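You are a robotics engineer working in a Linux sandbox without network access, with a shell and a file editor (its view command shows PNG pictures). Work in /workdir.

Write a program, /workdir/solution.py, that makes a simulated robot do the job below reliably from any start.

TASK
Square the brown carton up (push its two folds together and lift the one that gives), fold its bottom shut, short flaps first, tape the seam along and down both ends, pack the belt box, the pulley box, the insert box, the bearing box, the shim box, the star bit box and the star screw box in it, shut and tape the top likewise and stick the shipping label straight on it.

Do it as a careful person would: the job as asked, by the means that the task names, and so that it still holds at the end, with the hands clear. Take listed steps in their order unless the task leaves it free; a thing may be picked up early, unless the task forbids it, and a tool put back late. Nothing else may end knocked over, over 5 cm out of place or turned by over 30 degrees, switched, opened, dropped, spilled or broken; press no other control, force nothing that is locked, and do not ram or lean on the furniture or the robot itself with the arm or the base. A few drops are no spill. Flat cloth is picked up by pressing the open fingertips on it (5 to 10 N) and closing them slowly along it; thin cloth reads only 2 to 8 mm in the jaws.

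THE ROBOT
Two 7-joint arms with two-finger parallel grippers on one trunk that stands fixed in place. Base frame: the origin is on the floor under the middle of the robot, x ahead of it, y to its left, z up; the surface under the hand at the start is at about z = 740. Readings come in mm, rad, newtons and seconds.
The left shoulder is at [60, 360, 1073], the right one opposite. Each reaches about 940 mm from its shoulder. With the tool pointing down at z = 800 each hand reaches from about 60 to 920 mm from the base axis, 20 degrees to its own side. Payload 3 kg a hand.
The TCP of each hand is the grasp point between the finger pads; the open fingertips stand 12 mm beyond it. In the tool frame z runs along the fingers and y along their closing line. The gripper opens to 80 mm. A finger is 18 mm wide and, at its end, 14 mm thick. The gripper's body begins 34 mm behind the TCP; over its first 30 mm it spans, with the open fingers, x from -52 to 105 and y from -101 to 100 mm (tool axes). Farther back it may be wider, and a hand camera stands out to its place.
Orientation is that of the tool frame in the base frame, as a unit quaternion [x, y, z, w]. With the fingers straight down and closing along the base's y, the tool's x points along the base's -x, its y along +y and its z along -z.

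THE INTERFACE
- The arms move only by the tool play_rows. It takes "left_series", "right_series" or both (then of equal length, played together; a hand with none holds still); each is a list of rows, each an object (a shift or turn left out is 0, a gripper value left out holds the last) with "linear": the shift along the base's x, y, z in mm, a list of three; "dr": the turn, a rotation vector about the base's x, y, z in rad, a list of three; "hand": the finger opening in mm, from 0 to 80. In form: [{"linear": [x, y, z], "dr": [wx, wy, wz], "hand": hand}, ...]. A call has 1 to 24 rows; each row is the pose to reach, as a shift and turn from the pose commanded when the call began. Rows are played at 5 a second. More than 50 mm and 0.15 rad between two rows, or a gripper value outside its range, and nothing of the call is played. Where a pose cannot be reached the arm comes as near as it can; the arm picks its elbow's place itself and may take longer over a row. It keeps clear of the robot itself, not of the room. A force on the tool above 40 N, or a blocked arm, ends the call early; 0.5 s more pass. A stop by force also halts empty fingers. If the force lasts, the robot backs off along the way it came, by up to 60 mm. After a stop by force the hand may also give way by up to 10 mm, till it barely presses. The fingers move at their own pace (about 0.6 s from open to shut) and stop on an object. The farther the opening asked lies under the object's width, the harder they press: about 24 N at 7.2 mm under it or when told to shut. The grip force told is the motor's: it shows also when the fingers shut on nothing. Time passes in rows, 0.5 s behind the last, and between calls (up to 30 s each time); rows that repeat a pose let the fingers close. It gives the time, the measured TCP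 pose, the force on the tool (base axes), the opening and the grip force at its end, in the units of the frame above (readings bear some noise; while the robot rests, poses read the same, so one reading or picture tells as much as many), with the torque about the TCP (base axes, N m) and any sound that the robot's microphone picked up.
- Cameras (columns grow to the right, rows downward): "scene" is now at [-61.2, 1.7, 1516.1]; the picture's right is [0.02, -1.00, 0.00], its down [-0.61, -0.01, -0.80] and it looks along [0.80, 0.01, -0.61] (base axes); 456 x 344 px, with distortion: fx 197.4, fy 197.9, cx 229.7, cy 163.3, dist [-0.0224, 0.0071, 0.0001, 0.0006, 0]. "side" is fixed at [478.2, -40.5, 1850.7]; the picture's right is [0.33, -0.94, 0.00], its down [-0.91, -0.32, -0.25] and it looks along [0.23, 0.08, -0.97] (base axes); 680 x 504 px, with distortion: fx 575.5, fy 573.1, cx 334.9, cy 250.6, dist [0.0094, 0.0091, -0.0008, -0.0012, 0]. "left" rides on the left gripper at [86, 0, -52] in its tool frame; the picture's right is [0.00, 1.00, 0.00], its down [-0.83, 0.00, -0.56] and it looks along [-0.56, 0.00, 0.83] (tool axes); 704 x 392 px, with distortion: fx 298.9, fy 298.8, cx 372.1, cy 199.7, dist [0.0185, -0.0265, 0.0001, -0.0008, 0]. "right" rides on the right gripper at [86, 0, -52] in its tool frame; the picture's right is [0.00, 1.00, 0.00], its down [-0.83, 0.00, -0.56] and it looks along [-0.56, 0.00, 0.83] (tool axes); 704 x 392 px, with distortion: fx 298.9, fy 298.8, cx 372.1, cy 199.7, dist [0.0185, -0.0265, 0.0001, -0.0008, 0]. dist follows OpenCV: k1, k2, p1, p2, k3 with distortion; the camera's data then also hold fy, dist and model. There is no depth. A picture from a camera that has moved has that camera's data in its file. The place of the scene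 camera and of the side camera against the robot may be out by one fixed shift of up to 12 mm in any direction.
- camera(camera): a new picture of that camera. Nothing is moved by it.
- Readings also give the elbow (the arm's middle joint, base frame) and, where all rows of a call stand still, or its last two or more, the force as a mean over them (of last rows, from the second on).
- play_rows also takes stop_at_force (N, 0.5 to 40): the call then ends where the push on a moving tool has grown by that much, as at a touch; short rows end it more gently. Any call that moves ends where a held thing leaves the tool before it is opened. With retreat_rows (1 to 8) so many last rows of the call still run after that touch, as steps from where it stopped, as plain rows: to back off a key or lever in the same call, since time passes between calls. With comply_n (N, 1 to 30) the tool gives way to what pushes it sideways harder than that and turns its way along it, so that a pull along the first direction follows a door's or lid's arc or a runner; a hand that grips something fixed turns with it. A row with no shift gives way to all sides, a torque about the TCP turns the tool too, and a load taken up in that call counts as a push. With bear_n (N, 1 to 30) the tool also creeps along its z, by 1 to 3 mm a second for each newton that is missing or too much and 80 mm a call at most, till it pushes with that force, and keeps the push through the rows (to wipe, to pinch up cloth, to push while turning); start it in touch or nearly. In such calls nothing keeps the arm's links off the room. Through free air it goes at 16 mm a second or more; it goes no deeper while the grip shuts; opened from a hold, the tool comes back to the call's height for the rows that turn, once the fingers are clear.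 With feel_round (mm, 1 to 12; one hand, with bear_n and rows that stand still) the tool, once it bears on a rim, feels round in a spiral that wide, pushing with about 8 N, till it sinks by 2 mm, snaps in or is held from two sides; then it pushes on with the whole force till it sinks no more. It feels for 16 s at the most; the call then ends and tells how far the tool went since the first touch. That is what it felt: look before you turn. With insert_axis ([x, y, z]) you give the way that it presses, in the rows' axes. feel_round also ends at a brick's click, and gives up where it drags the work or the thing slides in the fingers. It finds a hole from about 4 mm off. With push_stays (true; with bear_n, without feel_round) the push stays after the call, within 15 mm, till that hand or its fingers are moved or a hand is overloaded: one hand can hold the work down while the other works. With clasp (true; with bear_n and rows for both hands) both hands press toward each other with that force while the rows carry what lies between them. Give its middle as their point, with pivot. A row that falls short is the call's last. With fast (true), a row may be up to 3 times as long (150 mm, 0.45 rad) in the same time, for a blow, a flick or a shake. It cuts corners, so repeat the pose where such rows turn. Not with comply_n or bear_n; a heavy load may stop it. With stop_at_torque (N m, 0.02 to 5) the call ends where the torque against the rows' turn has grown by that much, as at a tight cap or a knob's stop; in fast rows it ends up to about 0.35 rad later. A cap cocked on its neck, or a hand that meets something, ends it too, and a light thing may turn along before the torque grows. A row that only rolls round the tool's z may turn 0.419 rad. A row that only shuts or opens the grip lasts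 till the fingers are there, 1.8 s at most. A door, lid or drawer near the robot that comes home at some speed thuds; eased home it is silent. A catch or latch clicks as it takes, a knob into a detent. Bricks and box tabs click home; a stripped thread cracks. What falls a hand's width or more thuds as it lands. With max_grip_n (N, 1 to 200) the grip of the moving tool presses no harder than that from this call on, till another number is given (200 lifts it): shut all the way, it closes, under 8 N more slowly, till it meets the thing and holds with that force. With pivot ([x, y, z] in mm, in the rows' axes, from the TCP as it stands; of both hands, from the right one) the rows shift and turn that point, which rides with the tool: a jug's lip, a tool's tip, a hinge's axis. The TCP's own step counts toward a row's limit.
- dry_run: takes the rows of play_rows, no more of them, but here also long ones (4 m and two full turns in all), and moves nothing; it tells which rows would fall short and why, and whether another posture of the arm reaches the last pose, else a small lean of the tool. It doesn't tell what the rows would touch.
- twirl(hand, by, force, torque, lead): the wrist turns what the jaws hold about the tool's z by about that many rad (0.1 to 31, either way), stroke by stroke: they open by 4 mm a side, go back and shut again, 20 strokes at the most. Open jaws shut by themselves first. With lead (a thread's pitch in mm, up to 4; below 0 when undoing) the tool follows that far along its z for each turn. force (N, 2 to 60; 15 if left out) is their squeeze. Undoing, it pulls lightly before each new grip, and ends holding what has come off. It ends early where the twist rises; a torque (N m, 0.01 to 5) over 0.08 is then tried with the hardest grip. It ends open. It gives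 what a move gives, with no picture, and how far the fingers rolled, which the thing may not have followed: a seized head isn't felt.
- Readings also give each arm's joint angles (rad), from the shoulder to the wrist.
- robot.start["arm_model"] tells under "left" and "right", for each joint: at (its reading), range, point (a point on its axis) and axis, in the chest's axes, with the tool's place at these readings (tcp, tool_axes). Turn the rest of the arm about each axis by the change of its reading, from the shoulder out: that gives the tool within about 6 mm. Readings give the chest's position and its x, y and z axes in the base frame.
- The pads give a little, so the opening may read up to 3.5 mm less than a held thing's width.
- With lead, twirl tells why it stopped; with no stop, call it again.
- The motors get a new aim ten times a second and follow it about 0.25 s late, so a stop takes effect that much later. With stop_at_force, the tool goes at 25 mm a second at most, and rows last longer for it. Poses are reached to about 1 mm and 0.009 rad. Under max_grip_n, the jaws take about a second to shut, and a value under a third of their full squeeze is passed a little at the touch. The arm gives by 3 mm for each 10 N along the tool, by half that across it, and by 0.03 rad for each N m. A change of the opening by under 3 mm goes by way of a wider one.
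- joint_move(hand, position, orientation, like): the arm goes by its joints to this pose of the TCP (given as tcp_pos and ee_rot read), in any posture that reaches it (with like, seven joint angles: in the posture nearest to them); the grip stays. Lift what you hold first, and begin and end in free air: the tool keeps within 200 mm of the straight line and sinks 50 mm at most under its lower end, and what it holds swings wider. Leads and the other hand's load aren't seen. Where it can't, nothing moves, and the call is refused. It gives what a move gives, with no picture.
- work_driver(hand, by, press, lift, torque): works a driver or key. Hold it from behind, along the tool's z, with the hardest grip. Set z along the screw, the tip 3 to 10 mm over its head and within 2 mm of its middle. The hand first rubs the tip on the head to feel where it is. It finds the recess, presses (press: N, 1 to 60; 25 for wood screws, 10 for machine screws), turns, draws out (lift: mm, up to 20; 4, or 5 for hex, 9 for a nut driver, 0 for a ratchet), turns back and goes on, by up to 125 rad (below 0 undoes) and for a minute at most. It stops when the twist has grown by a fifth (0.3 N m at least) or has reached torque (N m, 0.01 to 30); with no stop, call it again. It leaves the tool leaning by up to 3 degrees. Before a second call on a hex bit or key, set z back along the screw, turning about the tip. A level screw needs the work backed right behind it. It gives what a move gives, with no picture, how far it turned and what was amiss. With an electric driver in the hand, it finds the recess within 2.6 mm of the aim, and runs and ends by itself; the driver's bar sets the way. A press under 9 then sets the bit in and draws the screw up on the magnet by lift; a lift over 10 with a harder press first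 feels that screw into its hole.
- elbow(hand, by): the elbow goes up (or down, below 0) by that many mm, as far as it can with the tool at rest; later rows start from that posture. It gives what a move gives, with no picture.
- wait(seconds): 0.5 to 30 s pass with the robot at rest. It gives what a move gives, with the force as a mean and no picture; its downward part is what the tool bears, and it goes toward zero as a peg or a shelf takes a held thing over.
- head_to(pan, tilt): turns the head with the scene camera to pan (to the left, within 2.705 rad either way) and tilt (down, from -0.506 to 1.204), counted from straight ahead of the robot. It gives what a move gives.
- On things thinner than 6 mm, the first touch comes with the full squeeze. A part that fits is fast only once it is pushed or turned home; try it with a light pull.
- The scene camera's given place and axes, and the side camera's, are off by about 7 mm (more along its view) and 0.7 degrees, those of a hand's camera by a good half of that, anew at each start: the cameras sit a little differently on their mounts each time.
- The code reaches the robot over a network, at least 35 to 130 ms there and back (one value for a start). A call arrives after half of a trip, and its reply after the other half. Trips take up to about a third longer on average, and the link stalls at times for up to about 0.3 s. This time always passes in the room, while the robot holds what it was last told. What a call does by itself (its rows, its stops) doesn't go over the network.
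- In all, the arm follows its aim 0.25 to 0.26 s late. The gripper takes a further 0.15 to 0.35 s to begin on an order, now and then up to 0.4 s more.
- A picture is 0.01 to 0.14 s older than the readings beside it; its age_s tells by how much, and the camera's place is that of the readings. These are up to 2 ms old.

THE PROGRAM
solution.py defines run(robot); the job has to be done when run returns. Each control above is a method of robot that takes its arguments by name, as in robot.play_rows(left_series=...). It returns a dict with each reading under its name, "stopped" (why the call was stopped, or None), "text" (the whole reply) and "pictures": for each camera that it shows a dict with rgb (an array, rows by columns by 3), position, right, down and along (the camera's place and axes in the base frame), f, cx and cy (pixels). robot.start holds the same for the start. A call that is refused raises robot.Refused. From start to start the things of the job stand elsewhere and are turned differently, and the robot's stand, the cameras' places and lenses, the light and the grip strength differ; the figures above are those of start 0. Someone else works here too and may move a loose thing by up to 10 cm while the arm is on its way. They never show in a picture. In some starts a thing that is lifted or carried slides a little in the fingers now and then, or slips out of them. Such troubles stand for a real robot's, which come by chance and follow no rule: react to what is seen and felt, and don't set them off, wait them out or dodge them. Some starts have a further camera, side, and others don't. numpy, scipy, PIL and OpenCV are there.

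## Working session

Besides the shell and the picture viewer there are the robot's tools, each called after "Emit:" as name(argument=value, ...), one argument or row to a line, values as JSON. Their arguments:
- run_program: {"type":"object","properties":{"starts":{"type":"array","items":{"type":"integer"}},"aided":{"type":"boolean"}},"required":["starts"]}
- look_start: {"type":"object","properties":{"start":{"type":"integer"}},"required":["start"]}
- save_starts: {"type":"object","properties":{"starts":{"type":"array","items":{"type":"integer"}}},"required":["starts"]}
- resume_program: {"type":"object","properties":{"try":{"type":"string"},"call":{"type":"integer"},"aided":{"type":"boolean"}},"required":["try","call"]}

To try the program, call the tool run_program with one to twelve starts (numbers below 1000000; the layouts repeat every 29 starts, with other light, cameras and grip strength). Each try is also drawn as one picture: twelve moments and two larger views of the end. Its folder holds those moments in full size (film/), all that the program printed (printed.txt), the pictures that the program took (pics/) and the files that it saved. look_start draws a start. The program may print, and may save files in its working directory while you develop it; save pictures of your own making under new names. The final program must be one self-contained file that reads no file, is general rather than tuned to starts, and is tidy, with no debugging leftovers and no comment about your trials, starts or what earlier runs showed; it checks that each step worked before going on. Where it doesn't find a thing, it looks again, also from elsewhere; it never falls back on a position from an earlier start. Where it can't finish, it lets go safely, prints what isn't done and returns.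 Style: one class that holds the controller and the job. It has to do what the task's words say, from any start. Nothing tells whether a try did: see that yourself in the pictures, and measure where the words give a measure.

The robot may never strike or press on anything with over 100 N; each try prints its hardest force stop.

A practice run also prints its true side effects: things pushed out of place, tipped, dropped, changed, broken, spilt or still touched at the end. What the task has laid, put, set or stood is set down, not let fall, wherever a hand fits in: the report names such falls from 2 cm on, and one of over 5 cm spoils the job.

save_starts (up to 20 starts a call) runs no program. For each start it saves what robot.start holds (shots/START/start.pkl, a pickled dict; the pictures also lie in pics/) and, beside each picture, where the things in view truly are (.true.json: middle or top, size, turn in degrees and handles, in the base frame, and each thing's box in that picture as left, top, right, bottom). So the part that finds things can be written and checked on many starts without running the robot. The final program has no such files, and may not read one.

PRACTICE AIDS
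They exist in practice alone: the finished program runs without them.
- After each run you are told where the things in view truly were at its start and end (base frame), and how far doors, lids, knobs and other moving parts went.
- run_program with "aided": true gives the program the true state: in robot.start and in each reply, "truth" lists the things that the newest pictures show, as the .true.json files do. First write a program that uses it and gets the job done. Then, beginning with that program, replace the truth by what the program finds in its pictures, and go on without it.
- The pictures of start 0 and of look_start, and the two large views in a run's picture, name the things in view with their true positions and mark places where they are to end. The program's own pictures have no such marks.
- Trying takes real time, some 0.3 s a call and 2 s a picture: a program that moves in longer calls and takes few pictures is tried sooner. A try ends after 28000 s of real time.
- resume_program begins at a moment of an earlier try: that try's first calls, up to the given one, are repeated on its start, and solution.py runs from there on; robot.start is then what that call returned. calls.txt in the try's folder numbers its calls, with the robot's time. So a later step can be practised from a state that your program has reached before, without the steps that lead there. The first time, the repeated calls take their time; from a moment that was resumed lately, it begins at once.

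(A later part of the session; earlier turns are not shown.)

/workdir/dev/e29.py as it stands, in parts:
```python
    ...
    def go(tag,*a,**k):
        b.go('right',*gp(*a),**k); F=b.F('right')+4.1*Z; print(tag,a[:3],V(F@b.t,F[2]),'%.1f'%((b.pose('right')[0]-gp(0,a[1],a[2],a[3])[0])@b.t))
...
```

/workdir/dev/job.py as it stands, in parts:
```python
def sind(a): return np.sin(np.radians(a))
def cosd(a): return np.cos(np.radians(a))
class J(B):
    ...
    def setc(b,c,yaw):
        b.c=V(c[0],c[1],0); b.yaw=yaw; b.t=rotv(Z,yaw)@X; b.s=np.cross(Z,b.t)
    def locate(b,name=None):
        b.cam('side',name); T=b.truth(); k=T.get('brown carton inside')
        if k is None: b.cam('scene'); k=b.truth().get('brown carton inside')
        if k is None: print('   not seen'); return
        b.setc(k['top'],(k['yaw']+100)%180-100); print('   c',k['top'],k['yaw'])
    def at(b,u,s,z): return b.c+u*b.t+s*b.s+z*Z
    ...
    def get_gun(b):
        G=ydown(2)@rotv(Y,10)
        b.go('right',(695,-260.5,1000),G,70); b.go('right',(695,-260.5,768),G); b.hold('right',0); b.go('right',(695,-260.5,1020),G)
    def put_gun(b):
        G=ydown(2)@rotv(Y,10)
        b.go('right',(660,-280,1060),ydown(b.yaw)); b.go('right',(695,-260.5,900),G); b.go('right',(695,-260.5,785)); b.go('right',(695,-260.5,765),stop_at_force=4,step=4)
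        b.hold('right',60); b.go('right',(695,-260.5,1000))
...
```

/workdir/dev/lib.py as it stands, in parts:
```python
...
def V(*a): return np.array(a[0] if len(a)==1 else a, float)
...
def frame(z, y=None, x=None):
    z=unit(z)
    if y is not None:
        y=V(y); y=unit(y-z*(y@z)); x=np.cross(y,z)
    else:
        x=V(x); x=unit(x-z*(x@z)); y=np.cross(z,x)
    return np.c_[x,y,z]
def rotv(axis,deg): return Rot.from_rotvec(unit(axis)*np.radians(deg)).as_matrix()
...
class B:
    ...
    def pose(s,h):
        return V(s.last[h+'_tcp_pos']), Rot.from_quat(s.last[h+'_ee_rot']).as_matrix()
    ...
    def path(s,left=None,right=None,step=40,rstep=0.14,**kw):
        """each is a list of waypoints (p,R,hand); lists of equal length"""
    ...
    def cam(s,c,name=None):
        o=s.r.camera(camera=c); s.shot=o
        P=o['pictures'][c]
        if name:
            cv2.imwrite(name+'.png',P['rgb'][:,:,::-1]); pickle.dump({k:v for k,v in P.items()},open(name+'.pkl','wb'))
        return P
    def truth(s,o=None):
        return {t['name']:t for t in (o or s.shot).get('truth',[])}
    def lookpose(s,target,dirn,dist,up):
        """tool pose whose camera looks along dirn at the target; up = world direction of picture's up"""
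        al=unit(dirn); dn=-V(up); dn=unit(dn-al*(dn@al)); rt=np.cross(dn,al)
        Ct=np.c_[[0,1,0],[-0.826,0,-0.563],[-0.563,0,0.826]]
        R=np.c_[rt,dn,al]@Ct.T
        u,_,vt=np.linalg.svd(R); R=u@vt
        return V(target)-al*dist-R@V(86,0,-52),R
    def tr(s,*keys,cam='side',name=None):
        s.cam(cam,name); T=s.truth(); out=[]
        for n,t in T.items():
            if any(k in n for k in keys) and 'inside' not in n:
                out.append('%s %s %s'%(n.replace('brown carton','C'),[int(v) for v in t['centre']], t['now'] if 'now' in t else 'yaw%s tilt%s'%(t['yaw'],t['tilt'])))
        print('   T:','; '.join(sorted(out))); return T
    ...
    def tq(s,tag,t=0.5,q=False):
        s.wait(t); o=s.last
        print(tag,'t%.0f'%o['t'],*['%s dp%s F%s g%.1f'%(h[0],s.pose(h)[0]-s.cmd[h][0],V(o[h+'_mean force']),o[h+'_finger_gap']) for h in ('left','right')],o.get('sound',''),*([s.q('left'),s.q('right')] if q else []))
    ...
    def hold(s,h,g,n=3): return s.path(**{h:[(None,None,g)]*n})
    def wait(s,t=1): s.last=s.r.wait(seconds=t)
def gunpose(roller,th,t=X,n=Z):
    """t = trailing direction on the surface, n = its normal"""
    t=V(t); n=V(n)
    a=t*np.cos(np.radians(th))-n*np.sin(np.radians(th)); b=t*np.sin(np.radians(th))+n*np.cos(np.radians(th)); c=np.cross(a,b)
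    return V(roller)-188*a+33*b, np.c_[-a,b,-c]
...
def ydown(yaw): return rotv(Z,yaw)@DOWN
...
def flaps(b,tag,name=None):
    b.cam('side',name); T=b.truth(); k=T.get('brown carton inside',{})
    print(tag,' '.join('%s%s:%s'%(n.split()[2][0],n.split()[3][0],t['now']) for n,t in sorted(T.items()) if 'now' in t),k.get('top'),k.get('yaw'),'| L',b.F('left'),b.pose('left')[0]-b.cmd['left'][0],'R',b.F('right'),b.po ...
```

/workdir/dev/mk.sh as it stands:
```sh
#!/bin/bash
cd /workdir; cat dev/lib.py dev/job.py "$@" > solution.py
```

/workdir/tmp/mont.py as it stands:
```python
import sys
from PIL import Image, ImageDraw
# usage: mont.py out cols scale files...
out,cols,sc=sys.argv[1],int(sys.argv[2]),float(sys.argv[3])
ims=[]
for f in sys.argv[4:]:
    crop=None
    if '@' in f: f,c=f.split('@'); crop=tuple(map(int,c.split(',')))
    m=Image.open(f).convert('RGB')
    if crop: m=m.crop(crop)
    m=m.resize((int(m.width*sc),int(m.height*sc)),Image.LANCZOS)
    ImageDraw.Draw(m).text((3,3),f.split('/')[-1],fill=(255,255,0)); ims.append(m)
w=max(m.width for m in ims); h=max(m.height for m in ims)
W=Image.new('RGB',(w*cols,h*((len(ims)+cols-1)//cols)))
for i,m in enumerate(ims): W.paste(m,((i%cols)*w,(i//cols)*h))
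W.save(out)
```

View /workdir/tmp/m.png

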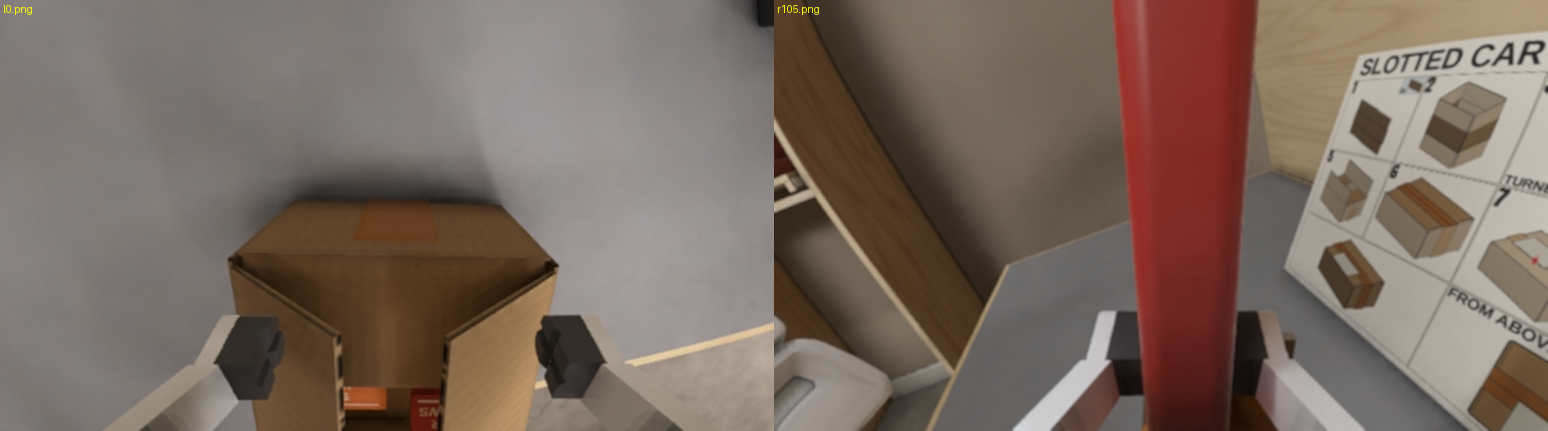

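```bash
cd /workdir; cat >> dev/job.py <<'EOF'
    def gp2(b,q,th):
        p,R=gunpose(b.at(q[0],0,b.top+q[1]),th,b.t); return p+R[:,0]*b.da,R@rotv(Y,10)
    def give(b,th):
        a=V(sind(th+10),cosd(th+10)); return 0.42*np.eye(2)+1.05*np.outer(a,a)
    def roll(b,q,th,F,tag=''):
        """bring the roller to q, pushed back by F; returns where it is and the force"""
        c=V(q)-b.give(th)@V(F); p,R=b.gp2(c,th)
        b.path(right=[(p,R),(p,R),(p,R)],step=6,rstep=0.07)
        f=V(b.last['right_mean force'] if 'right_mean force' in b.last else b.last['right_contact_force'])-b.f0; f=V(f@b.t,f[2])
        q=c+b.give(th)@f; print(tag,'th%d'%th,q,f,'g%.1f'%b.last['right_finger_gap'],'FL',b.F('left'))
        return q,f
    def tape(b,top,da):
        c,t,s=b.c,b.t,b.s; b.top=top; b.da=da
        f=t*sind(30)-Z*cosd(30); RL=frame(f,x=-t)
        tip=lambda z,u=-20:b.at(u,0,top+z+4.5)-12*f
        b.go('left',tip(100),RL,80); b.go('left',tip(45)); b.go('left',tip(-8),step=8)
        b.go('right',(690,-280,top+150),ydown(b.yaw-40))
        b.go('right',*b.gp2((165,45),85)); b.go('right',*b.gp2((142,-44),105)); b.wait(0.6); b.f0=V(b.last['right_mean force'])
        b.go('right',*b.gp2((110,-44),105),stop_at_force=2,step=4)
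        q=V(142+(b.pose('right')[0]-b.gp2((142,-44),105)[0])@t+2,-44); print(q)
        for z in (-44,-44,-25,-8): q,F=b.roll((q[0],z),105,(6.5,0),'far')
        def corner(q,F,a0,a1,ths,F0):
            a=a0
            for i in range(16):
                if np.linalg.norm(F)>2: a=np.clip(np.degrees(np.arctan2(F[1],F[0])-np.radians(a0)+np.pi)%360-180+a0+4,a0,a1)
                if a>a1-12: return q,F
                n=V(cosd(a),sind(a)); a2=min(a+20,a1); n2=V(cosd(a2),sind(a2))
                q,F=b.roll(q+12*(n2-n),np.interp(a2,(a0,a1),ths),n2*np.interp(a2,(a0,a1),F0),'c%d'%a)
            raise SystemExit('corner')
        q,F=corner(q,F,0,90,(105,95),(6.5,8))
        for u in (95,75,55): q,F=b.roll((u,q[1]),90,(0,12),'top')
        b.da+=q[1]-12; q[1]=12; print('da',b.da)
        b.go('left',tip(25)); b.go('left',tip(50,-60)+100*s)
        f2=-s*sind(35)-Z*cosd(35); R2=frame(f2,x=s)
        b.go('left',b.at(10,120,top+50),R2,80); b.go('left',b.at(0,64,top+20)-12*f2); b.go('left',b.at(0,64,top+5-9)-12*f2,step=5)
        for u,th in ((10,86),(-40,80),(-80,74),(-103,68)): q,F=b.roll((u,q[1]),th,(0,12 if u>-100 else 8),'top')
        q,F=corner(q,F,90,180,(68,30),(8,6.5))
        for z in (-12,-28,-44): q,F=b.roll((q[0],z),30,(-6.5,0),'near')
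        for th in (37,43,49,55):
            q,F=b.roll((q[0],-44),th,(-6,0),'cut')
            if 'snap' in b.last['text']: break
        b.go('right',*b.gp2(q-V(15,0),th),step=4); b.go('right',*b.gp2(q-V(50,-10),th),step=8)
        b.go('left',b.cmd['left'][0]+V(0,40,60)); b.go('left',b.cmd['left'][0]+V(0,40,100)); b.go('right',*b.gp2((-170,120),80))
EOF
cat > dev/e30.py <<'EOF'
def run(robot):
    b=J(robot); b.setc((667,-17),-16); b.get_gun(); b.tape(848,6); b.put_gun()
    b.go('right',(560,-300,1080)); b.locate()
    b.go('left',(560,200,1050),ydown(-60)); b.go('left',*b.lookpose(b.at(-113,0,800),b.t-0.7*Z,250,-Z)); b.cam('left','l0')
    b.go('left',(560,250,1080),ydown(-60))
    b.go('right',(700,-100,1080),ydown(90)); b.go('right',*b.lookpose(b.at(113,0,810),-0.6*b.t-Z,220,-Z)); b.cam('right','r0')
    b.go('right',(700,-100,1080),ydown(90)); b.go('right',(600,-300,1080),ydown(90))
EOF
dev/mk.sh dev/e30.py
```

```text
(no output)
```

Emit:
resume_program(
  try="045_start5",
  call=435,
  aided=true,
)

```text
start 5: the program crashed; ended at 774 s after 32 calls; force stops 0; side effects: pk carton back top is still touched; pk carton front top is still touched; pk gun is still touched; picture: runs/053_start5/film.png
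truly, at the start (base frame, mm): brown carton middle [725.0, 130.0, 742.0], turned -90.0 degrees; belt box middle [710.0, 320.0, 754.0], turned -92.0 degrees; brown carton inside top [680.0, 130.0, 823.0], turned -90.0 degrees; pulley box middle [800.0, 310.0, 755.0], turned -86.0 degrees; insert box middle [625.0, 315.0, 751.0], turned -87.0 degrees; bearing box middle [640.0, 415.0, 754.0], turned -95.0 degrees; shim box middle [885.0, 340.0, 750.0], turned -88.0 degrees; star bit box middle [805.0, 415.0, 750.0], turned -94.0 degrees; star screw box middle [725.0, 420.0, 751.0], turned -84.0 degrees; shipping label middle [845.0, -380.0, 815.0], turned -90.0 degrees; brown carton back bottom flap middle [634.0, -30.0, 751.0], turned to 0.0 degrees (shut 90.0, open 0.0); brown carton back wall middle [725.0, -30.0, 751.0], turned to 178.0 degrees (shut 90.0, open 0.0); brown carton front bottom flap middle [634.0, 130.0, 742.0], turned to 0.0 degrees (shut 90.0, open 0.0); brown carton left bottom flap middle [638.0, 160.0, 748.0], turned to 0.0 degrees (shut 90.0, open 0.0); brown carton left wall middle [725.0, 160.0, 748.0], turned to 2.0 degrees (shut 90.0, open 0.0); red tape gun middle [744.0, -241.0, 769.0], turned 2.0 degrees
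truly, at the end (base frame, mm): brown carton middle [644.0, -95.0, 792.0], turned 164.0 degrees; pulley box middle [677.0, 25.0, 758.0], turned -106.0 degrees; bearing box middle [677.0, 24.0, 787.0], turned -106.0 degrees; star bit box middle [678.0, 21.0, 811.0], turned -106.0 degrees; shipping label middle [845.0, -380.0, 815.0], turned -90.0 degrees; brown carton back top flap middle [679.0, 23.0, 848.0], turned to 83.1 degrees (shut 90.0, open 0.0); brown carton right top flap middle [599.0, 3.0, 840.0], turned to 89.3 degrees (shut 90.0, open 0.0); brown carton front top flap middle [656.0, -56.0, 848.0], turned to 83.4 degrees (shut 90.0, open 0.0); red tape gun middle [843.0, -67.0, 985.0], turned 164.0 degrees; brown carton left top flap middle [735.0, -36.0, 840.0], turned to 89.3 degrees (shut 90.0, open 0.0); brown carton back wall middle [690.0, 62.0, 792.0], turned to 90.1 degrees (shut 90.0, open 0.0); brown carton right wall middle [560.0, 15.0, 792.0], turned to 89.9 degrees (shut 90.0, open 0.0); brown carton back bottom flap middle [678.0, 23.0, 742.0], turned to 90.0 degrees (shut 90.0, open 0.0); brown carton left bottom flap middle [735.0, -36.0, 745.0], turned to 89.7 degrees (shut 90.0, open 0.0); brown carton left wall middle [775.0, -48.0, 792.0], turned to 89.9 degrees (shut 90.0, open 0.0); leaflet middle [1159.0, 30.0, 873.0], turned -90.0 degrees
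truly, parts that move: brown carton back bottom flap turns from 90 (shut) to 0 (open) degrees: 0 at the start, 0 to 90 on the way, 90 at the end; brown carton back wall turns from 90 (shut) to 0 (open) degrees: 178 at the start, 90.1 to 178 on the way, 90.1 at the end; brown carton front bottom flap turns from 90 (shut) to 0 (open) degrees: 0 at the start, 0 to 0 on the way, 0 at the end; brown carton left bottom flap turns from 90 (shut) to 0 (open) degrees: 0 at the start, 0 to 89.7 on the way, 89.7 at the end; brown carton left wall turns from 90 (shut) to 0 (open) degrees: 2 at the start, 2 to 89.9 on the way, 89.9 at the end; brown carton front top flap turns from 90 (shut) to 0 (open) degrees: 48.4 at the start, 48.4 to 88 on the way, 83.4 at the end; brown carton back top flap turns from 90 (shut) to 0 (open) degrees: 48.9 at the start, 48.9 to 88.6 on the way, 83.1 at the end; brown carton right top flap turns from 90 (shut) to 0 (open) degrees: 87.1 at the start, 87.1 to 89.6 on the way, 89.3 at the end
[128.7 -44. ]
  TXT ['heard: rip']
far th105 [126.3 -43.1] [4.7 0.2] g22.1 FL [-2.9  1.6  8.9]
far th105 [125.4 -43.4] [6.  0.7] g22.1 FL [-1.7  1.7  7.7]
  TXT ['heard: rip']
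far th105 [124.9 -24.8] [6.2 0. ] g21.8 FL [-2.2  0.5  7.6]
  TXT ['heard: rip']
far th105 [124.7  -8.2] [ 6.1 -0.6] g21.9 FL [-2.4  2.2  8.1]
c0 th102 [124.4  -5.5] [ 6.  -0.4] g21.9 FL [-2.4  0.6  8.1]
c0 th102 [123.7  -2.8] [ 5.7 -0.5] g22.0 FL [-2.  -0.3  7.9]
c0 th102 [122.8   1.3] [6.3 2.3] g22.0 FL [-2.8  1.3  8.3]
c24 th100 [118.9   4.6] [3.7 3.7] g22.0 FL [-2.8  0.5  7.6]
c48 th97 [120.2   4.4] [5.7 4.5] g22.0 FL [-2.7  0.9  7.4]
c41 th98 [118.9   6.2] [4.7 5.7] g22.0 FL [-2.2  0.9  7. ]
c54 th96 [116.5   6.2] [2.5 4.2] g22.0 FL [-2.7  0.5  8.8]
c63 th95 [116.6   6. ] [3.5 6.5] g22.0 FL [-1.4  0.8  8.2]
c65 th95 [116.4   6.1] [3.2 7.5] g22.0 FL [-1.4  0.7  9.1]
c70 th95 [117.5   6.3] [3.8 9. ] g21.9 FL [-1.2  1.3  7.4]
c71 th95 [117.7   6.3] [3.  8.3] g21.9 FL [-2.3  0.7  8.8]
c74 th95 [120.8   4.5] [4.1 5.6] g21.9 FL [-2.4  0.4  8. ]
c57 th96 [122.3   3. ] [4.6 3.1] g21.9 FL [-2.3 -0.1  8.8]
c38 th98 [121.2   4.8] [5.2 5.3] g21.9 FL [-1.9  0.7  8. ]
c49 th97 [120.3   5.3] [4.1 5. ] g21.9 FL [-1.9  0.1  7.5]
c54 th96 [119.5   5.2] [3.6 4.7] g21.9 FL [-2.1  1.   8.1]
corner
```

```bash
cd /workdir; python3 - <<'EOF'
s=open('dev/job.py').read()
i=s.index("    def roll(b,q,th,F,tag=''):")
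s=s[:i]+'''    def roll(b,q,a,th,F0,tag=''):
        n=V(cosd(a),sind(a)); C=b.give(th)
        for k in range(4):
            p,R=b.gp2(V(q)+b.e-C@n*F0,th)
            b.path(right=[(p,R),(p,R),(p,R)],step=6,rstep=0.07)
            f=V(b.last['right_mean force'] if 'right_mean force' in b.last else b.last['right_contact_force'])-b.f0; f=V(f@b.t,f[2])
            er=f@n-F0; b.e+=n*np.clip(0.8*er*(n@C@n),-3,4)
            print(tag,V(q),'th%d'%th,'F',f,'e',b.e,'g%.1f'%b.last['right_finger_gap'],'FL',b.F('left'))
            if -F0*0.45<er<4 or 'snap' in b.last['text']: break
    def press(b,h,F,lim=14):
        for k in range(5):
            b.path(**{h:[(None,None)]*3}); d=F-b.last[h+'_mean force'][2]
            print('press',h,b.pose(h)[0],b.last[h+'_mean force'])
            if abs(d)<2: break
            b.go(h,b.cmd[h][0]-Z*np.clip(d*0.45,-4,5))
    def tape(b,top,da):
        c,t,s=b.c,b.t,b.s; b.top=top; b.da=da
        f=t*sind(30)-Z*cosd(30); RL=frame(f,x=-t)
        tip=lambda z,u=-20:b.at(u,0,top+z+4.5)-12*f
        b.go('left',tip(100),RL,70); b.go('left',tip(50)); b.go('left',tip(8),step=8); b.go('left',tip(5),None,30); b.go('left',tip(-4),step=4); b.press('left',15); flaps(b,'held')
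        b.go('right',(690,-280,top+150),ydown(b.yaw-40))
        b.go('right',*b.gp2((165,45),85)); b.go('right',*b.gp2((142,-44),105)); b.wait(0.6); b.f0=V(b.last['right_mean force'])
        b.go('right',*b.gp2((110,-44),105),stop_at_force=2,step=4)
        b.e=V(142+(b.pose('right')[0]-b.gp2((142,-44),105)[0])@t-125.5,0); print(b.e)
        arc=lambda sg,a:V(sg*110.5,-3)+15*V(cosd(a),sind(a))
        for z in (-44,-44,-25,-8): b.roll((125.5,z),0,105,6.5,'far')
        for a,th,F in ((20,104,5.5),(45,102,5),(70,99,5),(90,96,6)): b.roll(arc(1,a),a,th,F,'c')
        for u,F in ((100,9),(80,12),(55,12)): b.roll((u,12),90,90,F,'top')
        b.da+=b.e[1]; b.e[1]=0; print('da',b.da)
        b.go('left',tip(25)); b.go('left',tip(50,-60)+100*s)
        f2=-s*sind(35)-Z*cosd(35); R2=frame(f2,x=s)
        b.go('left',b.at(10,120,top+50),R2,80); b.go('left',b.at(0,64,top+20)-12*f2); b.go('left',b.at(0,64,top+5-6)-12*f2,step=5); b.press('left',15)
        for u,th,F in ((10,86,12),(-40,80,12),(-80,74,12),(-100,68,9),(-110.5,62,6)): b.roll((u,12),90,th,F,'top')
        for a,th in ((112,54),(135,45),(158,36),(180,30)): b.roll(arc(-1,a),a,th,5.5,'c')
        for z in (-14,-29,-44): b.roll((-125.5,z),180,30,6.5,'near')
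        for th in (37,43,49,55):
            b.roll((-125.5,-44),180,th,6,'cut')
            if 'snap' in b.last['text']: break
        b.go('right',*b.gp2(b.e+(-140,-44),th),step=4); b.go('right',*b.gp2(b.e+(-175,-34),th),step=8)
        b.go('left',b.cmd['left'][0]+V(0,40,60)); b.go('left',b.cmd['left'][0]+V(0,40,100)); b.go('right',*b.gp2((-170,120),80))
'''
open('dev/job.py','w').write(s)
EOF
dev/mk.sh dev/e30.py
```

```text
(no output)
```

Emit:
resume_program(
  try="045_start5",
  call=435,
  aided=true,
)

```text
start 5: the program ran to its end; ended at 891 s after 107 calls; force stops 0; side effects: none; picture: runs/054_start5/film.png
truly, at the start (base frame, mm): brown carton middle [725.0, 130.0, 742.0], turned -90.0 degrees; belt box middle [710.0, 320.0, 754.0], turned -92.0 degrees; brown carton inside top [680.0, 130.0, 823.0], turned -90.0 degrees; pulley box middle [800.0, 310.0, 755.0], turned -86.0 degrees; insert box middle [625.0, 315.0, 751.0], turned -87.0 degrees; bearing box middle [640.0, 415.0, 754.0], turned -95.0 degrees; shim box middle [885.0, 340.0, 750.0], turned -88.0 degrees; star bit box middle [805.0, 415.0, 750.0], turned -94.0 degrees; star screw box middle [725.0, 420.0, 751.0], turned -84.0 degrees; shipping label middle [845.0, -380.0, 815.0], turned -90.0 degrees; brown carton back bottom flap middle [634.0, -30.0, 751.0], turned to 0.0 degrees (shut 90.0, open 0.0); brown carton back wall middle [725.0, -30.0, 751.0], turned to 178.0 degrees (shut 90.0, open 0.0); brown carton front bottom flap middle [634.0, 130.0, 742.0], turned to 0.0 degrees (shut 90.0, open 0.0); brown carton left bottom flap middle [638.0, 160.0, 748.0], turned to 0.0 degrees (shut 90.0, open 0.0); brown carton left wall middle [725.0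, 160.0, 748.0], turned to 2.0 degrees (shut 90.0, open 0.0); red tape gun middle [744.0, -241.0, 769.0], turned 2.0 degrees
truly, at the end (base frame, mm): brown carton middle [636.0, -92.0, 792.0], turned 164.0 degrees; shipping label middle [845.0, -380.0, 815.0], turned -90.0 degrees; brown carton front top flap middle [647.0, -53.0, 843.0], turned to 90.3 degrees (shut 90.0, open 0.0); brown carton back top flap middle [671.0, 26.0, 843.0], turned to 90.2 degrees (shut 90.0, open 0.0); brown carton right top flap middle [591.0, 7.0, 839.0], turned to 90.0 degrees (shut 90.0, open 0.0); red tape gun middle [749.0, -240.0, 769.0], turned 2.0 degrees; brown carton back wall middle [682.0, 65.0, 792.0], turned to 90.1 degrees (shut 90.0, open 0.0); brown carton right wall middle [552.0, 18.0, 792.0], turned to 89.9 degrees (shut 90.0, open 0.0); brown carton left top flap middle [727.0, -33.0, 839.0], turned to 90.0 degrees (shut 90.0, open 0.0); label feeder middle [871.0, -380.0, 777.0], turned -90.0 degrees; brown carton left wall middle [766.0, -45.0, 792.0], turned to 89.9 degrees (shut 90.0, open 0.0)
truly, parts that move: brown carton back bottom flap turns from 90 (shut) to 0 (open) degrees: 0 at the start, 0 to 90 on the way, 90 at the end; brown carton back wall turns from 90 (shut) to 0 (open) degrees: 178 at the start, 90 to 178 on the way, 90.1 at the end; brown carton front bottom flap turns from 90 (shut) to 0 (open) degrees: 0 at the start, 0 to 0 on the way, 0 at the end; brown carton left bottom flap turns from 90 (shut) to 0 (open) degrees: 0 at the start, 0 to 89.7 on the way, 89.7 at the end; brown carton left wall turns from 90 (shut) to 0 (open) degrees: 2 at the start, 2 to 90 on the way, 89.9 at the end; brown carton front top flap turns from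 90 (shut) to 0 (open) degrees: 48.4 at the start, 48.4 to 90.3 on the way, 90.3 at the end; brown carton back top flap turns from 90 (shut) to 0 (open) degrees: 48.9 at the start, 48.9 to 90.3 on the way, 90.2 at the end; brown carton right top flap turns from 90 (shut) to 0 (open) degrees: 87.1 at the start, 87.1 to 90 on the way, 90 at the end
5.5   -3. ] th30 F [-0.6 10. ] e [11.7 -2.4] g22.5 FL [-2.1  1.4 13.2]
near [-125.5  -14. ] th30 F [-0.7 11.4] e [14.7 -2.4] g23.8 FL [-2.2  0.6 12.7]
near [-125.5  -14. ] th30 F [-0.6 10.6] e [17.7 -2.4] g23.8 FL [-2.2  0.5 13.5]
  TXT ['heard: rip']
near [-125.5  -14. ] th30 F [-1.  11.3] e [20.7 -2.4] g23.8 FL [-2.5  0.2 13.4]
near [-125.5  -14. ] th30 F [-1.  11.7] e [23.7 -2.4] g23.8 FL [-2.   1.6 13.8]
near [-125.5  -29. ] th30 F [-0.8 11.6] e [26.7 -2.4] g25.2 FL [-1.   0.7 14.4]
near [-125.5  -29. ] th30 F [-0.9 11.9] e [29.7 -2.4] g25.2 FL [-1.9  1.  12.7]
  TXT ['heard: rip']
near [-125.5  -29. ] th30 F [-1.  11.9] e [32.7 -2.4] g25.2 FL [-2.3  2.  12.2]
near [-125.5  -29. ] th30 F [-1.  11.9] e [35.7 -2.4] g25.2 FL [-1.8  0.  12.9]
near [-125.5  -44. ] th30 F [-0.7 11.9] e [38.7 -2.4] g27.1 FL [-2.1 -0.1 12.4]
near [-125.5  -44. ] th30 F [-0.6 12. ] e [41.7 -2.4] g27.1 FL [-1.7  0.5 14.1]
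  TXT ['heard: rip']
near [-125.5  -44. ] th30 F [-0.6 12.4] e [44.7 -2.4] g27.1 FL [-2.8  1.1 12.5]
near [-125.5  -44. ] th30 F [-0.7 12.2] e [47.7 -2.4] g27.1 FL [-1.3  0.4 13.7]
cut [-125.5  -44. ] th37 F [-1.2 13.5] e [50.7 -2.4] g27.8 FL [-1.2  0.8 13.4]
  TXT ['heard: rip']
cut [-125.5  -44. ] th37 F [-0.7 12.8] e [53.7 -2.4] g27.7 FL [-1.3  1.4 12.8]
cut [-125.5  -44. ] th37 F [-0.9 13. ] e [56.7 -2.4] g27.8 FL [-1.8  1.1 13. ]
cut [-125.5  -44. ] th37 F [-0.9 13.1] e [59.7 -2.4] g27.8 FL [-1.3  1.1 13.2]
  TXT ['heard: rip']
cut [-125.5  -44. ] th43 F [-1.  13.5] e [62.7 -2.4] g28.1 FL [-1.1  0.5 13.4]
cut [-125.5  -44. ] th43 F [-1.  13.8] e [65.7 -2.4] g28.1 FL [-1.1  0.3 12.6]
cut [-125.5  -44. ] th43 F [-1.1 13.7] e [68.7 -2.4] g28.1 FL [-0.2  0.8 13.1]
cut [-125.5  -44. ] th43 F [-0.7 13.7] e [71.7 -2.4] g28.1 FL [-2.  -0.3 13.4]
  TXT ['heard: rip']
cut [-125.5  -44. ] th49 F [-1.5 16.3] e [74.7 -2.4] g29.1 FL [-0.8 -0.3 13.3]
cut [-125.5  -44. ] th49 F [-1.3 16.2] e [77.7 -2.4] g29.1 FL [ 0.1  0.3 13.3]
cut [-125.5  -44. ] th49 F [-1.7 15.7] e [80.7 -2.4] g29.1 FL [-1.2  1.5 12.4]
cut [-125.5  -44. ] th49 F [-0.8 15.2] e [83.7 -2.4] g29.1 FL [-1.2  1.1 12.1]
  TXT ['heard: rip']
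cut [-125.5  -44. ] th55 F [-1.6 17.3] e [86.7 -2.4] g29.9 FL [-0.5  0.3 13. ]
cut [-125.5  -44. ] th55 F [-1.8 17.8] e [89.7 -2.4] g29.9 FL [-0.8  0.2 12.9]
cut [-125.5  -44. ] th55 F [-0.9 17.5] e [92.7 -2.4] g29.9 FL [-0.2  0.2 12.6]
cut [-125.5  -44. ] th55 F [-1. 18.] e [95.7 -2.4] g29.9 FL [-0.8 -0.3 13.7]
  TXT ['heard: rip']
  TXT ['heard: rip, snap']
   not seen
```

```bash
cd /workdir; grep -v "^truly" runs/054_start5/printed.txt | grep -v TXT | head -48 | cut -c1-110
```

```text
press left [644.8  -5.7 862.7] [-1.3, 0.52, 6.55]
press left [644.7  -5.8 859.9] [-2.46, 0.83, 7.72]
press left [644.9  -5.9 859.4] [-3.85, 3.26, 13.83]
held bt:90.3 bw:90.1 ft:90.3 lt:90.0 lw:89.9 rt:90.0 rw:89.9 None None | L [-5.2  2.7 15. ] [2.9 3.9 7.6] R [ 
[1.6 0. ]
far [125.5 -44. ] th105 F [5.6 0.2] e [0.6 0. ] g22.1 FL [-1.6  1.3  5.5]
far [125.5 -44. ] th105 F [6.9 0.5] e [1. 0.] g22.1 FL [-2.   1.1  6.1]
far [125.5 -25. ] th105 F [ 5.5 -0.6] e [-0.1  0. ] g21.7 FL [-1.4  1.   6. ]
far [125.5  -8. ] th105 F [6.4 0.2] e [-0.1  0. ] g21.7 FL [-2.3  0.5  5.3]
c [124.6   2.1] th104 F [3.1 2.6] e [-1.4 -0.4] g21.7 FL [-1.   0.   5.5]
c [121.1   7.6] th102 F [3.7 2.9] e [-1.5 -0.5] g21.7 FL [-2.5  2.   5.8]
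c [115.6  11.1] th99 F [4.6 1.1] e [-1.7 -1.3] g21.7 FL [-1.6  0.2  5.7]
c [115.6  11.1] th99 F [4.7 1.8] e [-1.9 -1.8] g21.7 FL [-1.3  1.5  5.1]
c [110.5  12. ] th96 F [6.8 4. ] e [-1.9 -2.6] g21.7 FL [-2.2  1.5  6.1]
top [100.  12.] th90 F [7.9 8.5] e [-1.9 -2.8] g22.6 FL [-1.8  0.4  5.6]
top [80. 12.] th90 F [ 8.6 11.6] e [-1.9 -3. ] g24.3 FL [-2.   0.7  6.3]
top [55. 12.] th90 F [8.9 8.4] e [-1.9 -4.3] g27.0 FL [-1.8  0.9  5.1]
da 1.745562271441055
press left [690.   53.8 862.2] [-0.2, 0.19, 0.26]
press left [689.8  53.9 860. ] [-1.42, 0.27, 4.16]
press left [689.8  53.9 859.8] [-2.37, 1.34, 12.42]
press left [689.8  54.  859.8] [-3.36, 1.32, 14.69]
top [10. 12.] th86 F [ 1.7 12.8] e [-1.9  0.3] g28.7 FL [-2.5  2.  13.3]
top [-40.  12.] th80 F [ 1.1 11.1] e [-1.9 -0. ] g26.0 FL [-2.9 -0.3 13.7]
top [-80.  12.] th74 F [0.9 9.8] e [-1.9 -0.8] g24.9 FL [-2.4  1.2 14.4]
top [-100.   12.] th68 F [0.5 6.7] e [-1.9 -1.7] g24.5 FL [-2.8  0.6 13.4]
top [-110.5   12. ] th62 F [0.7 6.9] e [-1.9 -1.3] g23.2 FL [-3.   1.1 13.6]
c [-116.1   10.9] th54 F [0.3 5.7] e [-1.9 -1.4] g23.0 FL [-2.4  0.9 14.2]
c [-121.1    7.6] th45 F [0.9 5.2] e [-1.3 -2. ] g22.5 FL [-2.1  0.9 13.5]
c [-124.4    2.6] th36 F [0.1 9.1] e [-0.3 -2.4] g22.5 FL [-2.2  0.9 13.3]
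c [-125.5   -3. ] th30 F [-0.4 10.1] e [ 2.7 -2.4] g22.5 FL [-3.6  0.9 13. ]
c [-125.5   -3. ] th30 F [-0.6 10.5] e [ 5.7 -2.4] g22.5 FL [-2.3  1.6 13.4]
c [-125.5   -3. ] th30 F [-0.6  9.8] e [ 8.7 -2.4] g22.5 FL [-3.4  2.2 13.2]
c [-125.5   -3. ] th30 F [-0.6 10. ] e [11.7 -2.4] g22.5 FL [-2.1  1.4 13.2]
near [-125.5  -14. ] th30 F [-0.7 11.4] e [14.7 -2.4] g23.8 FL [-2.2  0.6 12.7]
near [-125.5  -14. ] th30 F [-0.6 10.6] e [17.7 -2.4] g23.8 FL [-2.2  0.5 13.5]
near [-125.5  -14. ] th30 F [-1.  11.3] e [20.7 -2.4] g23.8 FL [-2.5  0.2 13.4]
near [-125.5  -14. ] th30 F [-1.  11.7] e [23.7 -2.4] g23.8 FL [-2.   1.6 13.8]
near [-125.5  -29. ] th30 F [-0.8 11.6] e [26.7 -2.4] g25.2 FL [-1.   0.7 14.4]
near [-125.5  -29. ] th30 F [-0.9 11.9] e [29.7 -2.4] g25.2 FL [-1.9  1.  12.7]
near [-125.5  -29. ] th30 F [-1.  11.9] e [32.7 -2.4] g25.2 FL [-2.3  2.  12.2]
near [-125.5  -29. ] th30 F [-1.  11.9] e [35.7 -2.4] g25.2 FL [-1.8  0.  12.9]
near [-125.5  -44. ] th30 F [-0.7 11.9] e [38.7 -2.4] g27.1 FL [-2.1 -0.1 12.4]
near [-125.5  -44. ] th30 F [-0.6 12. ] e [41.7 -2.4] g27.1 FL [-1.7  0.5 14.1]
near [-125.5  -44. ] th30 F [-0.6 12.4] e [44.7 -2.4] g27.1 FL [-2.8  1.1 12.5]
near [-125.5  -44. ] th30 F [-0.7 12.2] e [47.7 -2.4] g27.1 FL [-1.3  0.4 13.7]
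cut [-125.5  -44. ] th37 F [-1.2 13.5] e [50.7 -2.4] g27.8 FL [-1.2  0.8 13.4]
cut [-125.5  -44. ] th37 F [-0.7 12.8] e [53.7 -2.4] g27.7 FL [-1.3  1.4 12.8]
```

```bash
cd /workdir; python3 - <<'EOF'
s=open('dev/job.py').read()
s=s.replace("""            er=f@n-F0; b.e+=n*np.clip(0.8*er*(n@C@n),-3,4)
""","""            er=f@n-F0; drag=f@V(n[1],-n[0])-0.15*abs(f@n)
            b.e+=n*(3 if drag>2.5 else np.clip(0.8*er*(n@C@n),-3,4))
""").replace("if -F0*0.45<er<4 or 'snap' in b.last['text']: break","if (-F0*0.45<er<4 and drag<=2.5) or 'snap' in b.last['text']: break")
s=s.replace("""        b.go('right',*b.gp2((110,-44),105),stop_at_force=2,step=4)
        b.e=V(142+(b.pose('right')[0]-b.gp2((142,-44),105)[0])@t-125.5,0); print(b.e)
""","""        b.e=V(12,0)
""").replace("for k in range(4):\n            p,R=b.gp2(V(q)","for k in range(8):\n            p,R=b.gp2(V(q)")
s=s.replace("print(tag,V(q),'th%d'%th,'F',f,'e',b.e,'g%.1f'%b.last['right_finger_gap'],'FL',b.F('left'))","print(tag,V(q),'F',f,'e',b.e,'g%.1f'%b.last['right_finger_gap'],'L%.0f'%b.F('left')[2])\n            if abs(b.e).max()>20: raise SystemExit('lost')")
open('dev/job.py','w').write(s)
EOF
dev/mk.sh dev/e30.py
```

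```text
(no output)
```

Emit:
resume_program(
  try="045_start5",
  call=435,
  aided=true,
)

```text
start 5: the program ran to its end; ended at 864 s after 82 calls; force stops 0; side effects: none; picture: runs/055_start5/film.png
truly, at the start (base frame, mm): brown carton middle [725.0, 130.0, 742.0], turned -90.0 degrees; belt box middle [710.0, 320.0, 754.0], turned -92.0 degrees; brown carton inside top [680.0, 130.0, 823.0], turned -90.0 degrees; pulley box middle [800.0, 310.0, 755.0], turned -86.0 degrees; insert box middle [625.0, 315.0, 751.0], turned -87.0 degrees; bearing box middle [640.0, 415.0, 754.0], turned -95.0 degrees; shim box middle [885.0, 340.0, 750.0], turned -88.0 degrees; star bit box middle [805.0, 415.0, 750.0], turned -94.0 degrees; star screw box middle [725.0, 420.0, 751.0], turned -84.0 degrees; shipping label middle [845.0, -380.0, 815.0], turned -90.0 degrees; brown carton back bottom flap middle [634.0, -30.0, 751.0], turned to 0.0 degrees (shut 90.0, open 0.0); brown carton back wall middle [725.0, -30.0, 751.0], turned to 178.0 degrees (shut 90.0, open 0.0); brown carton front bottom flap middle [634.0, 130.0, 742.0], turned to 0.0 degrees (shut 90.0, open 0.0); brown carton left bottom flap middle [638.0, 160.0, 748.0], turned to 0.0 degrees (shut 90.0, open 0.0); brown carton left wall middle [725.0, 160.0, 748.0], turned to 2.0 degrees (shut 90.0, open 0.0); red tape gun middle [744.0, -241.0, 769.0], turned 2.0 degrees
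truly, at the end (base frame, mm): brown carton middle [647.0, -95.0, 792.0], turned 165.0 degrees; shipping label middle [845.0, -380.0, 815.0], turned -90.0 degrees; brown carton front top flap middle [658.0, -56.0, 843.0], turned to 90.2 degrees (shut 90.0, open 0.0); brown carton right top flap middle [600.0, 2.0, 839.0], turned to 89.9 degrees (shut 90.0, open 0.0); brown carton back top flap middle [679.0, 23.0, 843.0], turned to 90.1 degrees (shut 90.0, open 0.0); red tape gun middle [752.0, -241.0, 769.0], turned 2.0 degrees; brown carton back wall middle [690.0, 63.0, 792.0], turned to 90.1 degrees (shut 90.0, open 0.0); brown carton right wall middle [560.0, 13.0, 792.0], turned to 89.9 degrees (shut 90.0, open 0.0); brown carton left top flap middle [737.0, -35.0, 839.0], turned to 89.9 degrees (shut 90.0, open 0.0); label feeder middle [871.0, -380.0, 777.0], turned -90.0 degrees; brown carton left wall middle [776.0, -46.0, 792.0], turned to 89.9 degrees (shut 90.0, open 0.0)
truly, parts that move: brown carton back bottom flap turns from 90 (shut) to 0 (open) degrees: 0 at the start, 0 to 90 on the way, 90 at the end; brown carton back wall turns from 90 (shut) to 0 (open) degrees: 178 at the start, 90.1 to 178 on the way, 90.1 at the end; brown carton front bottom flap turns from 90 (shut) to 0 (open) degrees: 0 at the start, 0 to 0 on the way, 0 at the end; brown carton left bottom flap turns from 90 (shut) to 0 (open) degrees: 0 at the start, 0 to 89.7 on the way, 89.7 at the end; brown carton left wall turns from 90 (shut) to 0 (open) degrees: 2 at the start, 2 to 89.9 on the way, 89.9 at the end; brown carton front top flap turns from 90 (shut) to 0 (open) degrees: 48.4 at the start, 48.4 to 90.3 on the way, 90.2 at the end; brown carton back top flap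 turns from 90 (shut) to 0 (open) degrees: 48.9 at the start, 48.9 to 90.3 on the way, 90.1 at the end; brown carton right top flap turns from 90 (shut) to 0 (open) degrees: 87.1 at the start, 87.1 to 90 on the way, 89.9 at the end
press left [644.7  -7.3 862. ] [-1.42, 0.42, 6.5]
press left [644.7  -7.4 859.9] [-1.12, -1.47, 7.6]
press left [644.7  -7.4 859.4] [-3.63, 1.22, 13.91]
held bt:90.3 bw:90.1 ft:90.2 lt:90.0 lw:89.9 rt:90.0 rw:89.9 None None | L [-2.6  0.7 12.5] [2.7 2.4 7.7] R [ 0.7 -0.3 -4.2] [-3.9 -0.1  3. ] 
far [125.5 -44. ] F [-0.2  0.4] e [9. 0.] g22.1 L15
far [125.5 -44. ] F [ 0.6 -0.1] e [6. 0.] g22.1 L14
  TXT ['heard: rip']
far [125.5 -44. ] F [4.1 0.2] e [3.5 0. ] g22.1 L14
far [125.5 -44. ] F [5.4 0.6] e [2.4 0. ] g22.1 L14
  TXT ['heard: rip']
far [125.5 -25. ] F [ 4.9 -0.5] e [0.7 0. ] g22.1 L14
  TXT ['heard: rip']
far [125.5  -8. ] F [ 6.  -0.3] e [0.2 0. ] g22.1 L14
  TXT ['heard: rip']
c [124.6   2.1] F [3.2 4.8] e [-0.4 -0.2] g22.1 L14
c [121.1   7.6] F [2.5 2.5] e [-0.8 -0.7] g22.1 L14
c [115.6  11.1] F [2.9 3. ] e [-1.  -1.1] g22.1 L15
c [110.5  12. ] F [4.  4.5] e [-1.   1.9] g22.1 L14
c [110.5  12. ] F [1.7 3.6] e [-1.  1.] g22.1 L14
top [100.  12.] F [0.7 8.4] e [-1.   0.8] g22.1 L13
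  TXT ['heard: rip']
top [80. 12.] F [ 1.2 10.6] e [-1.   0.2] g22.1 L13
  TXT ['heard: rip']
top [55. 12.] F [ 1.6 13.6] e [-1.   0.8] g22.1 L13
da 6.789841774219189
press left [687.9  53.5 859.6] [-2.15, 1.08, 6.32]
press left [687.9  53.5 859.5] [-5.59, 1.98, 13.21]
  TXT ['heard: rip']
top [10. 12.] F [ 1.2 14. ] e [-1.   0.7] g22.1 L13
  TXT ['heard: rip, rip']
top [-40.  12.] F [ 1.3 10.8] e [-1.   0.3] g22.1 L13
  TXT ['heard: rip']
top [-80.  12.] F [ 1.2 11.5] e [-1.   0.1] g22.1 L13
  TXT ['heard: rip']
top [-100.   12.] F [1.2 9.5] e [-1.   0.3] g22.1 L13
top [-110.5   12. ] F [-0.2  0.4] e [-1. -2.] g22.1 L14
top [-110.5   12. ] F [0.1 0. ] e [-1.  -4.5] g22.1 L12
top [-110.5   12. ] F [-2.6  3.7] e [-1.  -5.5] g22.1 L14
c [-116.1   10.9] F [-2.6  5.1] e [-1.  -5.4] g22.1 L13
c [-121.1    7.6] F [-2.7  5.1] e [-1.  -5.4] g22.1 L13
  TXT ['heard: rip']
c [-124.4    2.6] F [-2.4  0.5] e [ 0.3 -5.9] g22.1 L13
c [-124.4    2.6] F [-5.3  2.5] e [ 0.2 -5.9] g22.1 L13
c [-125.5   -3. ] F [-4.6  0.4] e [ 0.8 -5.9] g22.1 L12
  TXT ['heard: rip']
near [-125.5  -14. ] F [-6.1  0.4] e [ 1.  -5.9] g22.1 L12
near [-125.5  -29. ] F [-5.8  0.6] e [ 1.5 -5.9] g22.1 L11
  TXT ['heard: rip']
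near [-125.5  -44. ] F [-5.5  0.4] e [ 2.2 -5.9] g22.1 L12
cut [-125.5  -44. ] F [-5.   0.1] e [ 3.  -5.9] g22.1 L11
cut [-125.5  -44. ] F [-5.1  0. ] e [ 3.7 -5.9] g21.9 L12
  TXT ['heard: snap, rip, snap, rip, snap']
cut [-125.5  -44. ] F [-7.3  2. ] e [ 2.5 -5.9] g21.9 L11
   not seen
```

```bash
cd /workdir; R=runs/055_start5; python3 tmp/mont.py tmp/m.png 2 1.1 $R/l0.png $R/r0.png; tail -1 $R/calls.txt; cat > dev/e31.py <<'EOF'
def run(robot):
    b=J(robot); b.setc((668,-16),-15); top=848; t,s=b.t,b.s
    f=V(cosd(38),0,-sind(38)); R=frame(f,x=-Y); P=V(826,-380,816)-33*f
    b.go('right',(680,-380,1000),ydown(90),54); b.go('right',(720,-380,900),R); b.go('right',P-40*X); b.cam('right','r0')
    b.go('right',P,step=8); b.hold('right',0); b.tq('grip'); b.tr('label')
    for d in (10,30,100): b.go('right',P+d*V(-0.5,0,0.85),step=8)
    b.cam('right','r1'); print({k:v for k,v in b.truth().get('shipping label',{}).items()})
    def lp(dip,hz,u=None):
        f=t*cosd(dip)-Z*sind(dip)
        u=57-np.sqrt(76**2-min(hz,70)**2)
        return b.at(u,-38,top+hz)-33*f,frame(f,x=-s)
    b.go('right',(660,-250,1000)); b.go('right',lp(35,54)[0]+Z*50,lp(35,54)[1]); b.tq('over',q=True); b.cam('right','r2')
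    f2=-s*sind(50)-Z*cosd(50); R2=frame(f2,x=s)
    b.go('left',b.at(30,220,top+120),R2,60); b.go('left',b.at(30,66,top+30)-12*f2); b.go('left',b.at(30,66,top+5)-12*f2,step=5); b.press('left',12); b.cam('left','l0')
    for dip,hz in ((35,54),(38,45),(45,35),(52,22),(60,10),(65,2)):
        b.go('right',*lp(dip,hz),step=6); b.tq(hz)
    b.hold('right',16); b.tq('open'); b.cam('left','l1')
    p,R=b.cmd['right']
    for d in (10,25,50): b.go('right',p-d*R[:,2]-0.3*d*t,step=5); b.tq(d); b.tr('shipping',cam='left',name='w%d'%d)
    b.go('right',p+V(-80,-100,100)); b.tr('shipping',name='s0'); b.cam('left','l2')
EOF
dev/mk.sh dev/e31.py
```

```text
517 863.7 s play_rows
```

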